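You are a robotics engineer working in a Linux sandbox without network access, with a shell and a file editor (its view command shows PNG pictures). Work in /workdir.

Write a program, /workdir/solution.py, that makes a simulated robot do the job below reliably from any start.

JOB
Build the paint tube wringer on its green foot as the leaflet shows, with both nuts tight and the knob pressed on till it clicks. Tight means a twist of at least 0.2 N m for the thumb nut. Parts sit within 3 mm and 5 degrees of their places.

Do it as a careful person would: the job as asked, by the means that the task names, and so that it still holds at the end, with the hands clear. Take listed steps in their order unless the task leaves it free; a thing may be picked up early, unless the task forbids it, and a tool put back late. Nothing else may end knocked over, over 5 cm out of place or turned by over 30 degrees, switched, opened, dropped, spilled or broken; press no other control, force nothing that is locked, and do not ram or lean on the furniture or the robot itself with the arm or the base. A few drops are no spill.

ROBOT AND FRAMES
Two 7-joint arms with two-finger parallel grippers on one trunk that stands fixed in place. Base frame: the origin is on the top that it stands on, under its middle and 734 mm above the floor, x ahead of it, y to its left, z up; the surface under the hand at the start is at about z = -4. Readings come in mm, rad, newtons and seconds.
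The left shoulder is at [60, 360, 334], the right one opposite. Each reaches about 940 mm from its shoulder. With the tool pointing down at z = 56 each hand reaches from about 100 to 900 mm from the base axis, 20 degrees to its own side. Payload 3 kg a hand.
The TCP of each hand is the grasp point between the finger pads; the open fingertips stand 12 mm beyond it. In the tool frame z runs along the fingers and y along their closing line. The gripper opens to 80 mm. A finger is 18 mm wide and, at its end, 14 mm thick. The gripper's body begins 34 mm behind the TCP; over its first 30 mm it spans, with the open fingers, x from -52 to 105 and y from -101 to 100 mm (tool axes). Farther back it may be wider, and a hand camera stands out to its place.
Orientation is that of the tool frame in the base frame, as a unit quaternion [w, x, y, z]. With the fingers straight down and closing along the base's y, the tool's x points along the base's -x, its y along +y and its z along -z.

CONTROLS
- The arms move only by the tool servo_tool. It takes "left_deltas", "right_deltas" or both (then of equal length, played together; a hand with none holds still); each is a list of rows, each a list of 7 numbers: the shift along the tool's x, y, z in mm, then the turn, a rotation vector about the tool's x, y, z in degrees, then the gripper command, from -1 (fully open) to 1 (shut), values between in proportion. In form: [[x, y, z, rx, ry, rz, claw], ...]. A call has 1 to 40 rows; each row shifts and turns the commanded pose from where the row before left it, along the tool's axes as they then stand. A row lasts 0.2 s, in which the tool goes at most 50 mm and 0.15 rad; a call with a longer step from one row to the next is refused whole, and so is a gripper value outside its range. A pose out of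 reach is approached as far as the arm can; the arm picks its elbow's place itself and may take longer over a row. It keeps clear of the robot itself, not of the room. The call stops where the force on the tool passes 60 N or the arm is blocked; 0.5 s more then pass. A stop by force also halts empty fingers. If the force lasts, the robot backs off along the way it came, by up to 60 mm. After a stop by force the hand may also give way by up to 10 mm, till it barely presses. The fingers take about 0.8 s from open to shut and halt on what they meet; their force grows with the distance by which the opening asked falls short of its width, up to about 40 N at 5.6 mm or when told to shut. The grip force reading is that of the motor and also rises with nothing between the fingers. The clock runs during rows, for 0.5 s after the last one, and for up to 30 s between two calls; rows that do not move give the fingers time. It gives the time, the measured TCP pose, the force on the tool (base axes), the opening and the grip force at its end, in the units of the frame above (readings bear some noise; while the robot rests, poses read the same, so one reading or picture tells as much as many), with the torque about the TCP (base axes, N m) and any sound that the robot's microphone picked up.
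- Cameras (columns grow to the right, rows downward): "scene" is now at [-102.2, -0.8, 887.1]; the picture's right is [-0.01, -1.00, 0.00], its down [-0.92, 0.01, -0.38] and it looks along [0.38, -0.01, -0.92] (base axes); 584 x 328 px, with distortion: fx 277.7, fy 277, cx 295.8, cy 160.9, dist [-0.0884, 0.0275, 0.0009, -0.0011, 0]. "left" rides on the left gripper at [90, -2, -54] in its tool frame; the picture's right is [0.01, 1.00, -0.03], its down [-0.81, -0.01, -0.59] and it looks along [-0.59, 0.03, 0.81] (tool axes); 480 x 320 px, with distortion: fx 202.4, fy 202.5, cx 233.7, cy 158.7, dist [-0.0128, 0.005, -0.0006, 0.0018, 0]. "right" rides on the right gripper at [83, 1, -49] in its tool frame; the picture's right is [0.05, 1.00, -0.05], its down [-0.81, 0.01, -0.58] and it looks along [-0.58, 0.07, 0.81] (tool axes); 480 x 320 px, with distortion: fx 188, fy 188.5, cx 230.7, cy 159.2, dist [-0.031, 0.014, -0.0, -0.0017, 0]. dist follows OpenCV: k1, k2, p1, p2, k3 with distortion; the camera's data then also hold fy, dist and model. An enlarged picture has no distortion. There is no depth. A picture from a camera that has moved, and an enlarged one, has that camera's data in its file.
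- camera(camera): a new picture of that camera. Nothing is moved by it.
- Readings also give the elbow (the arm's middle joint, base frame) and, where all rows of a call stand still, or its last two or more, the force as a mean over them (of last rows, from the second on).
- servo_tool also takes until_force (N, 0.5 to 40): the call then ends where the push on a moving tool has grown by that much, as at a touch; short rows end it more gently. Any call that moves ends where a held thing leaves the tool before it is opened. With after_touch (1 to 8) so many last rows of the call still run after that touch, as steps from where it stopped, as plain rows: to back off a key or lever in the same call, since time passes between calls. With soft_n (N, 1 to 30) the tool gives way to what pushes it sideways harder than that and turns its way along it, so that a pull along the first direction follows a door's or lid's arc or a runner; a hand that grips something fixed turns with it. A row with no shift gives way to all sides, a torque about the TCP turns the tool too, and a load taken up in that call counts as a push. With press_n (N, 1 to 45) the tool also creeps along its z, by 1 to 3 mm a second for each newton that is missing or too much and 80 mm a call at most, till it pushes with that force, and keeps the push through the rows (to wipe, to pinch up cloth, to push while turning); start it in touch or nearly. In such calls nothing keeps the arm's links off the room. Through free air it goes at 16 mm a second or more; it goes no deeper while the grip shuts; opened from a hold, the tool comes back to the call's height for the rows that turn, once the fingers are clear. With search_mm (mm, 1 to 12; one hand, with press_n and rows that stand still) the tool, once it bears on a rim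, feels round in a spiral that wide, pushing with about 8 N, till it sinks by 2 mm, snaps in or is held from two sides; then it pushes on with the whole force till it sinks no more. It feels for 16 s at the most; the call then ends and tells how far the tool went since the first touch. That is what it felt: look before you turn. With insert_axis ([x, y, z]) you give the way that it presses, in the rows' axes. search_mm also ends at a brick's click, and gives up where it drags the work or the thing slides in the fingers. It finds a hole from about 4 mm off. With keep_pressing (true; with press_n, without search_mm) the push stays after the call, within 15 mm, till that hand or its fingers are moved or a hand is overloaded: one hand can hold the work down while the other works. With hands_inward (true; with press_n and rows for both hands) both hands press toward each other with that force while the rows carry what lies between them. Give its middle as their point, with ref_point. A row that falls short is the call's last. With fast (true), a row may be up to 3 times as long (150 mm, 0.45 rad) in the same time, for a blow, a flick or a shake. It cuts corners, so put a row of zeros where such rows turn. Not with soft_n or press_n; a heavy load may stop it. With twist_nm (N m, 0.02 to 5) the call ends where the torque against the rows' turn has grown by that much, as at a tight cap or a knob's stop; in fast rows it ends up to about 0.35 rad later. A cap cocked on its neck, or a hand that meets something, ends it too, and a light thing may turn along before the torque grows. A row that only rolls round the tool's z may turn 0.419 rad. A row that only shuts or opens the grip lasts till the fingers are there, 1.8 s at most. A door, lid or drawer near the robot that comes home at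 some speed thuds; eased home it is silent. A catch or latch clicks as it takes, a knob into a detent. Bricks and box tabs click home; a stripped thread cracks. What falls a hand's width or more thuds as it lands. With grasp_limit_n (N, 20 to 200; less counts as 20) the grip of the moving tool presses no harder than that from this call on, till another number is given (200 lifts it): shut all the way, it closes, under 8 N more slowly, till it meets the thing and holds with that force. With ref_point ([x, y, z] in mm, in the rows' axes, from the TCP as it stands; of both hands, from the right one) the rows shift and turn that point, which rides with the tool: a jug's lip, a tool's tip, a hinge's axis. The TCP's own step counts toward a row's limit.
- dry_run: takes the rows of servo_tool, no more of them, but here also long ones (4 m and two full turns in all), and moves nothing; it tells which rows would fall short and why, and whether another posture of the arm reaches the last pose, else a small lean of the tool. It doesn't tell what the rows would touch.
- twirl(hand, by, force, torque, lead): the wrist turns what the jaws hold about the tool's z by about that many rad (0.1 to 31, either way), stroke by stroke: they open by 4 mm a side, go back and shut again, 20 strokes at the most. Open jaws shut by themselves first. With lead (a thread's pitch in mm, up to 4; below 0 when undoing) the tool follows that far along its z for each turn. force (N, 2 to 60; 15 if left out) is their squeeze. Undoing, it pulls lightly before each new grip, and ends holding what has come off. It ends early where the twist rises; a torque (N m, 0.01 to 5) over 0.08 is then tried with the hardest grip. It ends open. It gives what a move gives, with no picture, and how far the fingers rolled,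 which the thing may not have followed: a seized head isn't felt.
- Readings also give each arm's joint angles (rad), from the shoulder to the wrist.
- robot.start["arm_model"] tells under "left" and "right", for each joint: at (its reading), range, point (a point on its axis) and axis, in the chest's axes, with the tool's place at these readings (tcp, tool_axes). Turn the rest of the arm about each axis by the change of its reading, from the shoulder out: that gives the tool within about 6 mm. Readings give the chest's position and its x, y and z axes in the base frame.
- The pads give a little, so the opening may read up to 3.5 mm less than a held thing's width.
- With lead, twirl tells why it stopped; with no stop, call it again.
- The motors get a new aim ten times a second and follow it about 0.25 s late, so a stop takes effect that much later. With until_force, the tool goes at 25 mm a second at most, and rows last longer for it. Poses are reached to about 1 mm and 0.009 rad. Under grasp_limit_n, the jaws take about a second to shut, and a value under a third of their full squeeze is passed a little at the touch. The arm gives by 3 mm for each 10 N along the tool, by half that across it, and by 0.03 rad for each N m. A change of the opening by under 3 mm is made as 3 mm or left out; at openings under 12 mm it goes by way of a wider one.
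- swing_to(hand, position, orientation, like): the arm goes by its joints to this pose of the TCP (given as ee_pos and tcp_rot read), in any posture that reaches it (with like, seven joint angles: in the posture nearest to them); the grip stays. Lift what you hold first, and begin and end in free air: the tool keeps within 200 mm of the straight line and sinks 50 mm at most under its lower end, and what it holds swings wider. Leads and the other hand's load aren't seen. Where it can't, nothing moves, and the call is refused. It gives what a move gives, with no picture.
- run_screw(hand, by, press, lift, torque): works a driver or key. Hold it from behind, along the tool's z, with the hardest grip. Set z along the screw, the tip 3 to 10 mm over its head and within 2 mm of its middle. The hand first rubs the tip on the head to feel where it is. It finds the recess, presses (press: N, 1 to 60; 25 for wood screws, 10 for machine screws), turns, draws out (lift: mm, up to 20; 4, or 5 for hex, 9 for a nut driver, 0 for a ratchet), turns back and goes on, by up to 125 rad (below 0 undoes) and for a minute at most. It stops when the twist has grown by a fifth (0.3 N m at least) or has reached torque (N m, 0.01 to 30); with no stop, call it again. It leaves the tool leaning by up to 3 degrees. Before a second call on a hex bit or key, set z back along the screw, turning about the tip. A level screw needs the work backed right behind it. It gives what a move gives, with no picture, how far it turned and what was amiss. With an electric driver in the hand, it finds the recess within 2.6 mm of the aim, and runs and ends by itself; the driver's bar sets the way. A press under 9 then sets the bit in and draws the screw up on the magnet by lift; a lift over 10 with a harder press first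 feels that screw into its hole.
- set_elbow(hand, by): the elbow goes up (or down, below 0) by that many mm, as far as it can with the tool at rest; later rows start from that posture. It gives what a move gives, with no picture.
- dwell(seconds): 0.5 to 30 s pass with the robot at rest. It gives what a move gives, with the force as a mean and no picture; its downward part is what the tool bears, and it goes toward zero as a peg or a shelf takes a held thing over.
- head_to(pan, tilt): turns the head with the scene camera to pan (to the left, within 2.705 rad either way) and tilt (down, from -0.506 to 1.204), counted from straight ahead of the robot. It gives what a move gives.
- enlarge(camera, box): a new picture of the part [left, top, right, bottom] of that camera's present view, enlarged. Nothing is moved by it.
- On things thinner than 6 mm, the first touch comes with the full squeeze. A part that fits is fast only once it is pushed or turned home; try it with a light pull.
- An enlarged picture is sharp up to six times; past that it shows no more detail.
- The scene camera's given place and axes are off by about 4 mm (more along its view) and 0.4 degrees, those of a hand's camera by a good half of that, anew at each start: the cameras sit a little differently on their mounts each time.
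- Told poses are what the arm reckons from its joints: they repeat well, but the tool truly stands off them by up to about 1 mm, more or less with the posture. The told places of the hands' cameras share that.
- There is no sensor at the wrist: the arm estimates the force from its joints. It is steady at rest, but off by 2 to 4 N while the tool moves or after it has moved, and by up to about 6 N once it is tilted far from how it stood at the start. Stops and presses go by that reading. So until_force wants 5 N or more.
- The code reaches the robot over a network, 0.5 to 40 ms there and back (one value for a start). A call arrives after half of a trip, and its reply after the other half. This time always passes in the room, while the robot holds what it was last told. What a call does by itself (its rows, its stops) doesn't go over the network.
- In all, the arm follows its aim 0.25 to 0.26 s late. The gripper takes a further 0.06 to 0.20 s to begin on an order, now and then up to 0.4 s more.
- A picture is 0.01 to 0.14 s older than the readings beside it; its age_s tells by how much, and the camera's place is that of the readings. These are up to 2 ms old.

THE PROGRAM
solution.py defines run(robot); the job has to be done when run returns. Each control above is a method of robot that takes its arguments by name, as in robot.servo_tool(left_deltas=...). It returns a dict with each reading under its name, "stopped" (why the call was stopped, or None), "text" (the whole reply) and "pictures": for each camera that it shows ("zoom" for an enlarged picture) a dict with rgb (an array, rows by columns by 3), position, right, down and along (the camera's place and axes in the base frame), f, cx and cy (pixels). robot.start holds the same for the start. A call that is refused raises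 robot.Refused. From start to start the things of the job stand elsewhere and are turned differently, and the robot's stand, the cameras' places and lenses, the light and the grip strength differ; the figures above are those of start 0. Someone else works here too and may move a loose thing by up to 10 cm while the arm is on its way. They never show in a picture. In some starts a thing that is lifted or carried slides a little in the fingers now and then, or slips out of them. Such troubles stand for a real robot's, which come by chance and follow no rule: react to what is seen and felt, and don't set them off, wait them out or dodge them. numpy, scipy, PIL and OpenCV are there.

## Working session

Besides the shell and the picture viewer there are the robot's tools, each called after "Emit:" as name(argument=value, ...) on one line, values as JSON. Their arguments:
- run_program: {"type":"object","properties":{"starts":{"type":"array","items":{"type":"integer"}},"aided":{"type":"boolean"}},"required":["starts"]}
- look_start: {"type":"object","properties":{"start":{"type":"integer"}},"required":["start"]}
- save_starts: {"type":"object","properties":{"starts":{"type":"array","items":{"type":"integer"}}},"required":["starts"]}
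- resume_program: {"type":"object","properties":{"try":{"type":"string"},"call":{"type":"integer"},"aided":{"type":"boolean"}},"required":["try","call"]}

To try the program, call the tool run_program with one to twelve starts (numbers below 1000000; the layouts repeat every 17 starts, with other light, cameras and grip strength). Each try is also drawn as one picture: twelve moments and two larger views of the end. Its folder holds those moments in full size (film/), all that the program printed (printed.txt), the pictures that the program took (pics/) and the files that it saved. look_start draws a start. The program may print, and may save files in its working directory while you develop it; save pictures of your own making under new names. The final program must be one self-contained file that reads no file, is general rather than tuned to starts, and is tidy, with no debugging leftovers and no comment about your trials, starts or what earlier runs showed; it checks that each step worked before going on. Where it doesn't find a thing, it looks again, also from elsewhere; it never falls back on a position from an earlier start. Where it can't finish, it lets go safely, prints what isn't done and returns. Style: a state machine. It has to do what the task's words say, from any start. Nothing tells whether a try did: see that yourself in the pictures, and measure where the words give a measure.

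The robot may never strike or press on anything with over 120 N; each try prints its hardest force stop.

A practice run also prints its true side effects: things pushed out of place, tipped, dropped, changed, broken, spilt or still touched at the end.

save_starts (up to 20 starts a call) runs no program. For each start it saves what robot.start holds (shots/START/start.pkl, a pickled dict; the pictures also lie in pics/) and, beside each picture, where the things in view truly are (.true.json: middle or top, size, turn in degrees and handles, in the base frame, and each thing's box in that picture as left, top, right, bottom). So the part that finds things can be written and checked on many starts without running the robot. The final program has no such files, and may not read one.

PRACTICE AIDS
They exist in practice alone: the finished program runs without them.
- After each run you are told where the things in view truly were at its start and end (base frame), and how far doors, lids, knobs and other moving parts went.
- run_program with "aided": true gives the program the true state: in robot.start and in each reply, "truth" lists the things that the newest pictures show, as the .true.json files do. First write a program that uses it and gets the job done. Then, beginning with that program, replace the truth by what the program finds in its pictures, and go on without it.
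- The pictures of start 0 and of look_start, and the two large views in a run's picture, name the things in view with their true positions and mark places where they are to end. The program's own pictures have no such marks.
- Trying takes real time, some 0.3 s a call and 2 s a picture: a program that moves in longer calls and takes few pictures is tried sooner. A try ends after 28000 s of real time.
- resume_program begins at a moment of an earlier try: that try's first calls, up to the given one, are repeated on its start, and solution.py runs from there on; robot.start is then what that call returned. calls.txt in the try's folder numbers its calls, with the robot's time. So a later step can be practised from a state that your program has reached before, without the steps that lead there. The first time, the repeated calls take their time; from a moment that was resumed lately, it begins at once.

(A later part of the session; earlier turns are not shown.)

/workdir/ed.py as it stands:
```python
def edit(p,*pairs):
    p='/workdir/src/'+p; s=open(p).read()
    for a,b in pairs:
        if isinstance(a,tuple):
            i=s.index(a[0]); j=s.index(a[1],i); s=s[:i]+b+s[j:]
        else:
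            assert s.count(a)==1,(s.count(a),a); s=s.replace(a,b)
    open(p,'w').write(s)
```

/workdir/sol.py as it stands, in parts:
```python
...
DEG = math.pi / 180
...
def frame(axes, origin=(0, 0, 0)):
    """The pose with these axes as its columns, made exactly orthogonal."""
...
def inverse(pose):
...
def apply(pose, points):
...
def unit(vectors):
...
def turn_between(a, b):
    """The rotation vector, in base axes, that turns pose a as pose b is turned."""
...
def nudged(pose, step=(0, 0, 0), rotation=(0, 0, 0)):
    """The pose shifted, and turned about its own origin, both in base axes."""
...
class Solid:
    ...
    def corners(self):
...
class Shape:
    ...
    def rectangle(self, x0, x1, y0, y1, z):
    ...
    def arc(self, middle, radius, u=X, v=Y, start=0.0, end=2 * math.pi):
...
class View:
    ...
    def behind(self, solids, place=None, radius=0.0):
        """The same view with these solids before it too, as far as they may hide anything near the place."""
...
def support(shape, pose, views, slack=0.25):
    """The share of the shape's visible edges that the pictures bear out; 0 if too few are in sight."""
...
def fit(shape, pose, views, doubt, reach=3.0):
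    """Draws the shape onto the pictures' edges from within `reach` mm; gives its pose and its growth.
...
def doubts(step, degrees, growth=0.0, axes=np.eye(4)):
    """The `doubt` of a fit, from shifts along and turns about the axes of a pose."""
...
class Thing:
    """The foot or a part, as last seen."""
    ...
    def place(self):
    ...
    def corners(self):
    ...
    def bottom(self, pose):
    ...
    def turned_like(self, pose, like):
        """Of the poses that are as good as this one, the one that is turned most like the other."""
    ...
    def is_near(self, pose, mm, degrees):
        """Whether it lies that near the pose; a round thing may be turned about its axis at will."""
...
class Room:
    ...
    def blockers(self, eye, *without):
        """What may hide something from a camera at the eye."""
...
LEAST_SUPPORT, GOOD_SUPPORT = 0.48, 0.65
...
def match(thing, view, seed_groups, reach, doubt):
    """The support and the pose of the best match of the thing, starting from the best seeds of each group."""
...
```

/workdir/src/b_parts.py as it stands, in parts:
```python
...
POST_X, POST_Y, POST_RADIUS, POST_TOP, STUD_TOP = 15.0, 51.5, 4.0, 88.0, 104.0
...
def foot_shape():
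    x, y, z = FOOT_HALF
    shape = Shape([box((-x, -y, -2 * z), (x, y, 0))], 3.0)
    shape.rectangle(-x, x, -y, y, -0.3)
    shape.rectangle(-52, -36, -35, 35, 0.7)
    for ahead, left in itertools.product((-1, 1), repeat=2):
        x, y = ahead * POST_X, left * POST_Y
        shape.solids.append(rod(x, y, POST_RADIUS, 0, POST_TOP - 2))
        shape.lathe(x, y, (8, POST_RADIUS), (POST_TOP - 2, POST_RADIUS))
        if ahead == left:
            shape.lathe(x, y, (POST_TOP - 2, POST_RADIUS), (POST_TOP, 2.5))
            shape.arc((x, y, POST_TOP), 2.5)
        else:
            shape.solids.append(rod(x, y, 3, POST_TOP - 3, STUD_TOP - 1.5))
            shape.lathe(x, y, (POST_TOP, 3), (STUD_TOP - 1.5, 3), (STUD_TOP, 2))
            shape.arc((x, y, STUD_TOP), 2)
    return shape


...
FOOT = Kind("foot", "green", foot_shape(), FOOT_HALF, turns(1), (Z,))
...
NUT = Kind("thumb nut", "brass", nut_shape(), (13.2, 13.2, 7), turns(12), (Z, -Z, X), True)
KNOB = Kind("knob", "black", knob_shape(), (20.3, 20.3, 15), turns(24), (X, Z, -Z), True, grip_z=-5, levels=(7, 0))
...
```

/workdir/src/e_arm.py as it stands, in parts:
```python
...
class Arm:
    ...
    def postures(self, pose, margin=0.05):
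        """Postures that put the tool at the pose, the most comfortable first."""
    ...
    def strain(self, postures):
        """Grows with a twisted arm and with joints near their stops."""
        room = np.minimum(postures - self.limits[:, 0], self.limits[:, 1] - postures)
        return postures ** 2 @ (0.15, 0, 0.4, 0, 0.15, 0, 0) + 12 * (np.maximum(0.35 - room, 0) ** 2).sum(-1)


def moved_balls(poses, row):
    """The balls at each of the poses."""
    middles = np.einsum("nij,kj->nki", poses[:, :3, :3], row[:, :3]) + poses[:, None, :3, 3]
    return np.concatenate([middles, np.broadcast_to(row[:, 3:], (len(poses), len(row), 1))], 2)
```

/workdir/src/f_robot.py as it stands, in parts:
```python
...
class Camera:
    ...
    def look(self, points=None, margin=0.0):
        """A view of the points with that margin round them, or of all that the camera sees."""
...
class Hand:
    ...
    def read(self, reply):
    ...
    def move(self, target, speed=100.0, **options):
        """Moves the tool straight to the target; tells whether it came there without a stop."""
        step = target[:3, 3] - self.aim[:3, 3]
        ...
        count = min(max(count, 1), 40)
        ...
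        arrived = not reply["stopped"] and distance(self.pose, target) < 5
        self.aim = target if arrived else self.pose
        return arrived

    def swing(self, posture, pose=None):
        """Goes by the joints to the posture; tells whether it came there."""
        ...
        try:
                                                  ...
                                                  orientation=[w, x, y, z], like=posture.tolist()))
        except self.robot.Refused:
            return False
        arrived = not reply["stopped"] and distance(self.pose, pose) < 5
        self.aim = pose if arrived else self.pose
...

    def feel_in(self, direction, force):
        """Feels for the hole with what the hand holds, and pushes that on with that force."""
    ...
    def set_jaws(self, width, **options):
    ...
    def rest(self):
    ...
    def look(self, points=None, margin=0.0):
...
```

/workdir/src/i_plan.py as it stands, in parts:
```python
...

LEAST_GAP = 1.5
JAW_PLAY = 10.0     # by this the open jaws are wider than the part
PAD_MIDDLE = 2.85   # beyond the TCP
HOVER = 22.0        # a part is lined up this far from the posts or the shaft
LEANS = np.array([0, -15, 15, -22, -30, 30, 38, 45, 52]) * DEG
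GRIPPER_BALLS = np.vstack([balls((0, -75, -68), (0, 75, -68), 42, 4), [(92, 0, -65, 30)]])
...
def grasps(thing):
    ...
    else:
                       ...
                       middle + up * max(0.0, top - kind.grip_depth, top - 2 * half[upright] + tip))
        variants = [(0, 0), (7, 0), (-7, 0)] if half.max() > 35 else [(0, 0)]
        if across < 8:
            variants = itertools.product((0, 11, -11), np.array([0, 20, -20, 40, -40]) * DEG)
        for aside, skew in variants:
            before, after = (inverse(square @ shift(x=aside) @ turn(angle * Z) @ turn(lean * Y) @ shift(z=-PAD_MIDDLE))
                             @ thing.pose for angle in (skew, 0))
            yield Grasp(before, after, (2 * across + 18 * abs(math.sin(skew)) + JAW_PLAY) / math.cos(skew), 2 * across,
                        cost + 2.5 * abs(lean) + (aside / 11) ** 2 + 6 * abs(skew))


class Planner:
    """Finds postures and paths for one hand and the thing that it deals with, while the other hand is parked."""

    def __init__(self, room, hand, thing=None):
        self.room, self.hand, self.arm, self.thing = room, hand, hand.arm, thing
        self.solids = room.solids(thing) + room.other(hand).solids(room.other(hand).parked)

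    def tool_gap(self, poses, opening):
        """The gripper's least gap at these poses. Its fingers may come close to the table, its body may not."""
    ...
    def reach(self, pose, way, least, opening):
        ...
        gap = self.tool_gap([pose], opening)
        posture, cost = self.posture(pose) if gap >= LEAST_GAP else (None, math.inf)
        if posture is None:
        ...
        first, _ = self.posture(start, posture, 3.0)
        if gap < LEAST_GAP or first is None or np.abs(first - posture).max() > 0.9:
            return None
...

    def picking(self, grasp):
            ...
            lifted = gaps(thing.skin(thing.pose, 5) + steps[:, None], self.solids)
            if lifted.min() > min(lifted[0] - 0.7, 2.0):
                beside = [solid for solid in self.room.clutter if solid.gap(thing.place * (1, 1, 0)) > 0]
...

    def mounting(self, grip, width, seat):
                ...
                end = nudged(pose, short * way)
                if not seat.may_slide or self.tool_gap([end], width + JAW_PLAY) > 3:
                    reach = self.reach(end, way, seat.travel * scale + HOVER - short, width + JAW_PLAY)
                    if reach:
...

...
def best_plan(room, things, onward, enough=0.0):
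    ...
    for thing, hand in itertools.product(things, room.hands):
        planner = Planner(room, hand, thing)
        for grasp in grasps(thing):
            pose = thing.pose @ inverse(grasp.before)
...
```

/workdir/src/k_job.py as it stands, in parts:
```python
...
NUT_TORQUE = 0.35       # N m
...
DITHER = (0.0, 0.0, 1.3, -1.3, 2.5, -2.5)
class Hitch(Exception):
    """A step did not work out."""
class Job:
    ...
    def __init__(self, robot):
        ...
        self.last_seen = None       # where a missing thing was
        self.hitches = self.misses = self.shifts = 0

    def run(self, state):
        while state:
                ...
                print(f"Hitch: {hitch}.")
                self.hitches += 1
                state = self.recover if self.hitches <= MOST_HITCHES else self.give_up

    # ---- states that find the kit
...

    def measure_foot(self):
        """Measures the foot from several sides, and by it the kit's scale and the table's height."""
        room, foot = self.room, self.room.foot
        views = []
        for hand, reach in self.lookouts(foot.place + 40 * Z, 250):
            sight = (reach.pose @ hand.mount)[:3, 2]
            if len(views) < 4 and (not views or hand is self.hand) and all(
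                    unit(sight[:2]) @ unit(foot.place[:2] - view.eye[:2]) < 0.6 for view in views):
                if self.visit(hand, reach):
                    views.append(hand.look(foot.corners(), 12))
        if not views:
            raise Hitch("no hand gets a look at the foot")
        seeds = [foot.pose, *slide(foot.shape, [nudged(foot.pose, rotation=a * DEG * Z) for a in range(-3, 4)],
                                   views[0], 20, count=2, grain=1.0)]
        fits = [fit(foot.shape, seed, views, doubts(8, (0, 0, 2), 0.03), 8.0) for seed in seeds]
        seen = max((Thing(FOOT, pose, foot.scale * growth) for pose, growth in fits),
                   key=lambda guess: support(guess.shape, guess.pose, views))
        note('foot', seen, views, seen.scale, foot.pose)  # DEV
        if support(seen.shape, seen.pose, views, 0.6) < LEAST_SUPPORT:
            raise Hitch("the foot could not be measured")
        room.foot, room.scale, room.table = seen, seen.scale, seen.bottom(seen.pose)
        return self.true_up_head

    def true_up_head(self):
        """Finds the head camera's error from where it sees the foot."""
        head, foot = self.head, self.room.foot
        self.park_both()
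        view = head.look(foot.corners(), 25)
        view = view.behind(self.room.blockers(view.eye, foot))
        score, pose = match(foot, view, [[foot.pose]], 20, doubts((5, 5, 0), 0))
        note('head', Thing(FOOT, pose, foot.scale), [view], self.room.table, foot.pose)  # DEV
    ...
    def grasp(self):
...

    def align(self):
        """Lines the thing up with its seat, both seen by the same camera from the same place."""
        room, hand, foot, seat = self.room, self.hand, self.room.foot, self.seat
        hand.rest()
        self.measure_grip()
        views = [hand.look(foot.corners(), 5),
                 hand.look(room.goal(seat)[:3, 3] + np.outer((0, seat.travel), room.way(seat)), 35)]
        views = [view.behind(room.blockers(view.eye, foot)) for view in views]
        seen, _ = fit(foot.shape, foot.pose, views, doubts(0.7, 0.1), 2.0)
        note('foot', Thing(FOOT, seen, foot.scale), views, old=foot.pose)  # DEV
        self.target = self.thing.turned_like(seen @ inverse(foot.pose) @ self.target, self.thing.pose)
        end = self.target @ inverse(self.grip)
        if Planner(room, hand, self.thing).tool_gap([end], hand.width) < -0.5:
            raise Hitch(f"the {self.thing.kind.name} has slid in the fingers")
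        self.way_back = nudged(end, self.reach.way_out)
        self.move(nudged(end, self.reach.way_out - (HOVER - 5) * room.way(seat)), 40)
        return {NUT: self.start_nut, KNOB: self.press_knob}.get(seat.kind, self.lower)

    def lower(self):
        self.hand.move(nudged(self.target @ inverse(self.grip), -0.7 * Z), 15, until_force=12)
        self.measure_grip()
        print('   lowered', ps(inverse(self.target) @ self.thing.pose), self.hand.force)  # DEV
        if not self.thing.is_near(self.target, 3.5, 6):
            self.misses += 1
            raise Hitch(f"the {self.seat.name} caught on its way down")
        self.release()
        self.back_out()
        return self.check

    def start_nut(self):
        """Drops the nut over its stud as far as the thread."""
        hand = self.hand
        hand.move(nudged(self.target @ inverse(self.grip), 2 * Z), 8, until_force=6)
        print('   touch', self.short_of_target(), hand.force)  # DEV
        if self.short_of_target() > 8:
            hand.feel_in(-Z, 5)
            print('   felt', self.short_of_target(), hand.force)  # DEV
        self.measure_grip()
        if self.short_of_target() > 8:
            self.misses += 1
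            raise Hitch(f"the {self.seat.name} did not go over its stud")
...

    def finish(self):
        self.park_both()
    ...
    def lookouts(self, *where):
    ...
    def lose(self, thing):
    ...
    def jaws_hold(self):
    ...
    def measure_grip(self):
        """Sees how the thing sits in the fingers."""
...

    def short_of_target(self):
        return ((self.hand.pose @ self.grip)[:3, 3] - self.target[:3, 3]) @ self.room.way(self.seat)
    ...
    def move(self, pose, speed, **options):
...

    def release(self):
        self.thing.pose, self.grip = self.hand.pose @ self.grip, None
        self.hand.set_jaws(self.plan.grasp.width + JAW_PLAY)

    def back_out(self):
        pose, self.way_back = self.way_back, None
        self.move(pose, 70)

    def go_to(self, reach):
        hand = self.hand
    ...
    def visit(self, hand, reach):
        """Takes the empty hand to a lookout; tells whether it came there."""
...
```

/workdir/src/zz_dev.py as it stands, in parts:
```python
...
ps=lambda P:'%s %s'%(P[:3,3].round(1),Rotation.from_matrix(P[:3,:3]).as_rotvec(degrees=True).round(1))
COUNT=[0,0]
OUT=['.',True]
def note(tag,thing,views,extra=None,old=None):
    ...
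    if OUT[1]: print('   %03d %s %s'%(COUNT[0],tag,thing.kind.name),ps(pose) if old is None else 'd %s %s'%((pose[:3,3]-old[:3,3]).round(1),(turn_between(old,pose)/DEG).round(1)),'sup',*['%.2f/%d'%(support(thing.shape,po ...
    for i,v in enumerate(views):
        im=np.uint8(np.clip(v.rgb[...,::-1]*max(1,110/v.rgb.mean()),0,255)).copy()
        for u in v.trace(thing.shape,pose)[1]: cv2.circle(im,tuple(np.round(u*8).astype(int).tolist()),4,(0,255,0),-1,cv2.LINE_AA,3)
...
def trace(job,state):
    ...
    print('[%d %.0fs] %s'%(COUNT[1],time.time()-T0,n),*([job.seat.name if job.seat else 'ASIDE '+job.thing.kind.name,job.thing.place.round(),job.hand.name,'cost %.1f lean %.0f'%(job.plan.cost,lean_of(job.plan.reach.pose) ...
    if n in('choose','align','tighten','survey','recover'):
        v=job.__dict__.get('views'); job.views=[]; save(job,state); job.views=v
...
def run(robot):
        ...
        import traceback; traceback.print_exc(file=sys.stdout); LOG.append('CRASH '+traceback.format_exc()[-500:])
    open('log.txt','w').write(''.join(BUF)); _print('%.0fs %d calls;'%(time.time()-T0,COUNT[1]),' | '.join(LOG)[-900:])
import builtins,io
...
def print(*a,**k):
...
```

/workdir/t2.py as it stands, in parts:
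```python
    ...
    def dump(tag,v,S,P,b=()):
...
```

```bash
cd /workdir; cat > /tmp/e.py <<'EOF'
from ed import edit
edit('b_parts.py',
("    shape.rectangle(-x, x, -y, y, -0.3)\n","    shape.rectangle(-x, x, -y, y, -0.3)\n    shape.rectangle(-x, x, -y, y, -2 * z)\n"),
("        x, y = ahead * POST_X, left * POST_Y\n","        shape.arc((ahead * 46, left * 53.5, 3), 4.1)\n        x, y = ahead * POST_X, left * POST_Y\n"))
edit('e_arm.py',
(('        """Grows with a twisted','\n\ndef moved_balls'),'''        """Grows with a twisted arm, a wrist that is turned over, and joints near their stops."""
        room = np.minimum(postures - self.limits[:, 0], self.limits[:, 1] - postures)
        turned_over = np.maximum(np.abs(postures[:, 4]) - 1.2, 0) * (postures[:, 5] < 0.6)
        return (postures ** 2 @ (0.15, 0, 0.4, 0, 0.25, 0, 0) + 7 * turned_over
                + 12 * (np.maximum(0.35 - room, 0) ** 2).sum(1))
'''))
edit('f_robot.py',
("""        self.aim = target if arrived else self.pose
        return arrived

    def swing""","""        held_back = not reply["stopped"] and np.linalg.norm(self.force) > 14
        self.aim = target if arrived or held_back else self.pose
        return arrived

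    def swing"""),
("""        except self.robot.Refused:
""","""        except self.robot.Refused:
            print('   from', self.posture, 'to', posture, pose[:3, 3].round())  # DEV
"""))
edit('i_plan.py',
("LEAST_GAP = 1.5\n",""),
("[0, -15, 15, -22, -30, 30, 38, 45, 52]","[0, -15, 15, -21, -26, -31, 30, 38, 44, 49, 54]"),
("""        variants = [(0, 0), (7, 0), (-7, 0)] if half.max() > 35 else [(0, 0)]
        if across < 8:
            variants = itertools.product((0, 11, -11), np.array([0, 20, -20, 40, -40]) * DEG)
        for aside, skew in variants:
""","""        leeway = min(0.45 * (half @ np.abs(axes @ ahead) if not kind.is_round else half[2 - upright]), 9)
        skews = np.array([0, 20, -20, 40, -40]) * DEG if across < 8 else [0]
        for aside, skew in itertools.product((0, leeway, -leeway), skews):
"""),
("(aside / 11) ** 2","12 * abs(aside) / half.max() / 4"),
('''    def __init__(self, room, hand, thing=None):
        self.room, self.hand, self.arm, self.thing = room, hand, hand.arm, thing
''','''    def __init__(self, room, hand, thing=None, least_gap=0.3):
        self.room, self.hand, self.arm, self.thing, self.least_gap = room, hand, hand.arm, thing, least_gap
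'''),
("if gap >= LEAST_GAP else","if gap >= self.least_gap else"),
("if gap < LEAST_GAP or","if gap < self.least_gap or"),
("min(lifted[0] - 0.7, 2.0)","min(lifted[0] - 0.7, self.least_gap)"),
("            if not seat.may_slide or self.tool_gap([end], width + JAW_PLAY) > 3:\n","            if short + 3 > seat.may_slide * scale or self.tool_gap([end], width + JAW_PLAY) > 3:\n"),
("        planner = Planner(room, hand, thing)\n","        planner = Planner(room, hand, thing, least_gap=1.5)\n"),
)
edit('zz_dev.py',
("    for i,v in enumerate(views):\n","""    if OUT[0]=='.': pickle.dump(dict(tag=tag,kind=[k for k,v in globals().items() if v is thing.kind][0],pose=pose,scale=thing.scale,old=old,extra=extra,views=[dict(png=cv2.imencode('.png',v.rgb)[1],f=v.f,cx=v.centre[0],cy=v.centre[1],pose=v.pose,blockers=[(isinstance(b,Ball),b.pose,b.half,b.is_round) for b in v.blockers]) for v in views]),open('n%03d.pkl'%COUNT[0],'wb'))
    for i,v in enumerate(views):
"""),
("'choose','align','tighten','survey','recover'","'choose','align','tighten','survey','recover','check'"),
("' | '.join(LOG)[-900:]","' | '.join('%s x%d'%(g[0],len(g)) if len(g)>1 else g[0] for g in (list(g) for _,g in itertools.groupby(LOG,lambda l:l.split('] ')[-1])))[-900:]"))
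edit('k_job.py',
("""                self.hitches += 1
""","""                self.hitches += 1
                self.failed = self.failed if state == self.recover else state
"""),
("        self.hitches = self.misses = self.shifts = 0\n\n    def run","        self.failed = None          # the state in which the latest hitch came\n        self.hitches = self.misses = self.shifts = 0\n\n    def run"),
(("    def measure_foot","    def true_up_head"),'''    def measure_foot(self):
        """Measures the foot from several sides. How far it seems to sink as the hand rises tells the kit's scale."""
        room, foot = self.room, self.room.foot
        eyes, poses = [], []
        for hand, reach in self.lookouts(foot.place + 40 * Z, 220):
            side = unit((reach.pose @ hand.mount)[:2, 3] - foot.place[:2])
            if len(eyes) < 6 and all(side @ unit(eye[:2] - foot.place[:2]) < 0.3 for eye in eyes):
                if self.visit(hand, reach):
                    low = hand.look(foot.corners(), 12)
                    hand.move(nudged(hand.aim, 100 * Z), 150)
                    views = [low, hand.look(foot.corners(), 12)]
                    seeds = [nudged(foot.pose, up * Z, a * DEG * Z) for up in (-8, -4, 0, 4, 8) for a in (-2, 0, 2)]
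                    found = [match(foot, view, [seeds], 20, doubts(8, 1.5)) for view in views]
                    for view, (_, pose) in zip(views, found): note('foot', Thing(FOOT, pose, foot.scale), [view], old=foot.pose)  # DEV
                    if all(score > LEAST_SUPPORT for score, _ in found):
                        eyes += [view.eye for view in views]
                        poses += [pose for _, pose in found]
        if not eyes:
            raise Hitch("the foot could not be measured")
        eyes, rays = np.array(eyes), np.array(poses)[:, :3, 3] - eyes
        risen, sunk = eyes[1::2] - eyes[::2], rays[::2] - rays[1::2]
        growth = np.sum(risen * sunk) / np.sum(sunk * sunk)
        yaw = np.mean([turn_between(foot.pose, pose)[2] for pose in poses])
        print('   scales', (1000 * foot.scale * np.sum(risen * sunk, 1) / np.sum(sunk * sunk, 1)), *(eyes + growth * rays)[::2])  # DEV
        room.scale = foot.scale * growth
        room.foot = Thing(FOOT, nudged(foot.pose, (eyes + growth * rays)[::2].mean(0) - foot.place, yaw * Z), room.scale)
        room.table = room.foot.bottom(room.foot.pose)
        return self.true_up_head

'''),
(("    def align","    def finish"),'''    def align(self):
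        """Lines the thing up with its seat, both seen by the same camera from the same place."""
        room, hand, seat = self.room, self.hand, self.seat
        hand.rest()
        self.measure_grip()
        dither = DITHER[self.misses % len(DITHER)] * unit(np.cross(hand.pose[:3, 1], room.way(seat)))
        self.target = self.thing.turned_like(self.foot_error() @ nudged(self.target, dither), self.thing.pose)
        end = self.target @ inverse(self.grip)
        if Planner(room, hand, self.thing).tool_gap([end], hand.width) < -2:
            raise Hitch(f"the {self.thing.kind.name} has slid in the fingers")
        self.way_back = nudged(end, self.reach.way_out)
        self.move(nudged(end, self.reach.way_out - (HOVER - 5) * room.way(seat)), 40)
        return {NUT: self.start_nut, KNOB: self.press_knob}.get(seat.kind, self.lower)

    def lower(self):
        for _ in range(3):
            self.advance(-0.7, 15, 12)
            if self.short_of_target() < 3:
                break
            self.hand.feel_in(-Z, 8)
            print('   felt', self.short_of_target(), self.hand.force)  # DEV
        self.measure_grip()
        print('   lowered', ps(inverse(self.target) @ self.thing.pose), self.hand.force)  # DEV
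        if not self.thing.is_near(self.target, 4, 6):
            self.misses += 1
            raise Hitch(f"the {self.seat.name} caught on its way down")
        self.release()
        return self.check

    def start_nut(self):
        """Lowers the nut over its stud as far as the thread."""
        self.advance(2, 8, 6)
        if self.short_of_target() > 9:
            self.hand.feel_in(-Z, 5)
            print('   felt', self.short_of_target(), self.hand.force)  # DEV
        self.measure_grip()
        if self.short_of_target() > 9:
            self.misses += 1
            raise Hitch(f"the {self.seat.name} did not go over its stud")
        self.release()
        return self.tighten

    def tighten(self):
        room, hand, nut = self.room, self.hand, self.thing
        self.back_out()
        planner = Planner(room, hand, nut)
        upright = frame(np.transpose([np.cross(hand.pose[:3, 1], -Z), hand.pose[:3, 1] * (1, 1, 0), -Z]),
                        (*self.target[:2, 3], max(nut.place[2] - 1.5, self.target[2, 3]) + 8))
        poses = (nudged(upright, rotation=angle * DEG * Z) for angle in (0, 45, -45, 90, -90, 135, -135, 180))
        reach = next(filter(None, (planner.reach(pose, Z, 35, hand.width) for pose in poses)), None)
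        if not reach:
            raise Hitch(f"the hand can't stand upright over the {self.seat.name}")
        self.go_to(reach)
        self.way_back = reach.start
        self.move(reach.pose, 25, until_force=10)
        for _ in range(5):
            reply = hand.read(self.robot.twirl(hand=hand.name, by=31, lead=1.0, force=15, torque=NUT_TORQUE))
            print('   twirl', hand.pose[:3, 3] - self.target[:3, 3], [l for l in reply['text'].split('\\n') if 'roll' in l])  # DEV
            hand.aim, self.way_back = hand.pose, nudged(hand.pose, 45 * Z)
            if reply["stopped"]:
                break
        return self.check

    def press_knob(self):
        hand = self.hand
        self.advance(8, 8, 8)
        hand.feel_in(-self.room.way(self.seat), 10)
        print('   felt', self.short_of_target(), hand.force, hand.heard)  # DEV
        for speed in (8, 16):
            if not hand.heard and self.short_of_target() < 12:
                hand.move(hand.pose)
                self.advance(-16, speed, 40)
        if not hand.heard:
            self.misses += 1
            raise Hitch("the knob did not click home")
        hand.move(hand.pose)
        self.release()
        return self.check

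    def check(self):
        """Sees that the thing sits in its place."""
        room, thing = self.room, self.thing
        self.back_out()
        thing.pose = room.goal(self.seat)
        goal, way = self.foot_error() @ thing.pose, room.way(self.seat)
        view = self.hand.look(thing.corners(), 20)
        view = view.behind(room.blockers(view.eye, thing))
        thing.pose, _ = fit(thing.shape, goal, [view], doubts((1, 1, 3), 1))
        note('check', thing, [view], old=goal)  # DEV
        thing.pose, thing.seat = room.goal(self.seat), self.seat
        self.hitches = self.misses = self.shifts = 0
        self.hand.barred = []
        return self.choose

    # ---- states that end the job or deal with a hitch

    def recover(self):
        self.back_out()
        self.hand.rest()
        if self.failed == self.measure_foot:
            return self.seek_foot
        if self.failed in (self.prepare, self.seek_foot, self.true_up_head, self.tighten, self.check):
            return self.failed
        if self.grip is None:
            return self.choose
        if self.jaws_hold():
            return self.carry
        self.grip = None
        self.lose(self.thing)
        return self.survey

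'''),
("    def short_of_target(self):",'''    def foot_error(self):
        """The shift and turn by which this hand, from where it is, sees the seat's mouth off its known place."""
        room, foot = self.room, self.room.foot
        mouth = nudged(room.goal(self.seat), self.seat.travel * room.scale * room.way(self.seat))
        views = [self.hand.look(foot.corners(), 5), self.hand.look([room.goal(self.seat)[:3, 3], mouth[:3, 3]], 35)]
        views = [view.behind(room.blockers(view.eye, foot)) for view in views]
        seen, _ = fit(foot.shape, foot.pose, views, doubts(1.0, 0.2), 2.0)
        note('foot', Thing(FOOT, seen, foot.scale), views, old=foot.pose)  # DEV
        if support(foot.shape, seen, views) < LEAST_SUPPORT:
            return np.eye(4)
        step = apply(seen @ inverse(foot.pose), mouth[:3, 3]) - mouth[:3, 3]
        return nudged(mouth, step, turn_between(foot.pose, seen) * Z) @ inverse(mouth)

    def short_of_target(self):'''),
("    def release(self):",'''    def advance(self, short, speed, force):
        """Moves the held thing till it is that far short of its target, or meets that force."""
        step = (short - self.short_of_target()) * self.room.way(self.seat)
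        self.hand.move(nudged(self.hand.aim, step), speed, until_force=force)
        print('   advanced', round(self.short_of_target(), 1), self.hand.force)  # DEV

    def release(self):'''),
("""        pose, self.way_back = self.way_back, None
        self.move(pose, 70)
""","""        pose, self.way_back = self.way_back, None
        if pose is not None and not self.hand.move(pose, 70):
            self.move(pose, 40)
"""),
("""        self.hand.set_jaws(self.plan.grasp.width + JAW_PLAY)
""","""        self.hand.set_jaws(self.plan.grasp.width + JAW_PLAY)
        self.way_back = nudged(self.hand.aim, self.reach.way_out)
"""),
)
EOF
python3 - < /tmp/e.py && python3 build.py && (python3 - 2 5 < plantest.py > /tmp/a.txt 2>&1 &  python3 - 11 0 4 < plantest.py > /tmp/b.txt 2>&1; wait); cat /tmp/a.txt /tmp/b.txt
```

```text
2 48s 8s PRE ASIDE(top block [ 196. -456.] r30/30:12.7[12] ->[ 244. -186.]) r26/26:7.0[22] l15/15:11.0[42] r0/30:6.3[22] r0/0:4.4[26] r30/30:7.4[11] r0/15:2.1[22] r0/0:3.6[25] r21/21:6.6[23] r0/0:9.9[1X] r0/0:5.8[12] r38/38:7.6[22] r15/15:2.5[11]
5 22s 3s r0/0:2.3[41] l44/44:6.4[22] r0/0:5.3[42] l0/0:3.4[32] r0/0:3.5[32] l15/0:1.5[11] r0/0:1.1[22] r0/0:3.8[32] l0/0:1.2[32] l0/0:4.0[32] r44/44:10.6[22] r15/15:4.4[21]
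11 33s 3s l0/0:3.0[22] l30/30:5.9[34] l0/15:2.5[22] r0/0:4.1[32] l21/21:5.4[42] l0/15:1.5[23] r0/0:2.7[41] r49/49:13.0[12] r0/0:0.5[22] r0/0:5.6[32] r15/15:8.2[22] r30/33:4.8[23]
0 18s 3s r0/0:2.5[24] r0/0:5.8[33] l15/21:5.4[22] l0/0:2.8[31] r0/0:3.6[31] l0/0:1.5[22] l0/0:2.9[22] l0/0:5.4[31] r0/0:0.4[22] l15/15:5.0[32] l0/0:5.1[32] r15/15:4.6[12]
4 27s 3s PRE ASIDE(top block [363.   6.] r15/15:5.5[24] ->[287. -87.]) l0/0:4.0[22] r0/0:6.0[32] r0/0:3.6[32] l0/0:2.4[11] l0/0:2.6[22] l0/15:1.8[22] l0/0:0.5[21] l0/0:1.1[22] l0/0:0.7[22] r15/15:4.8[21] l15/15:7.3[41] r30/33:4.0[24]
```

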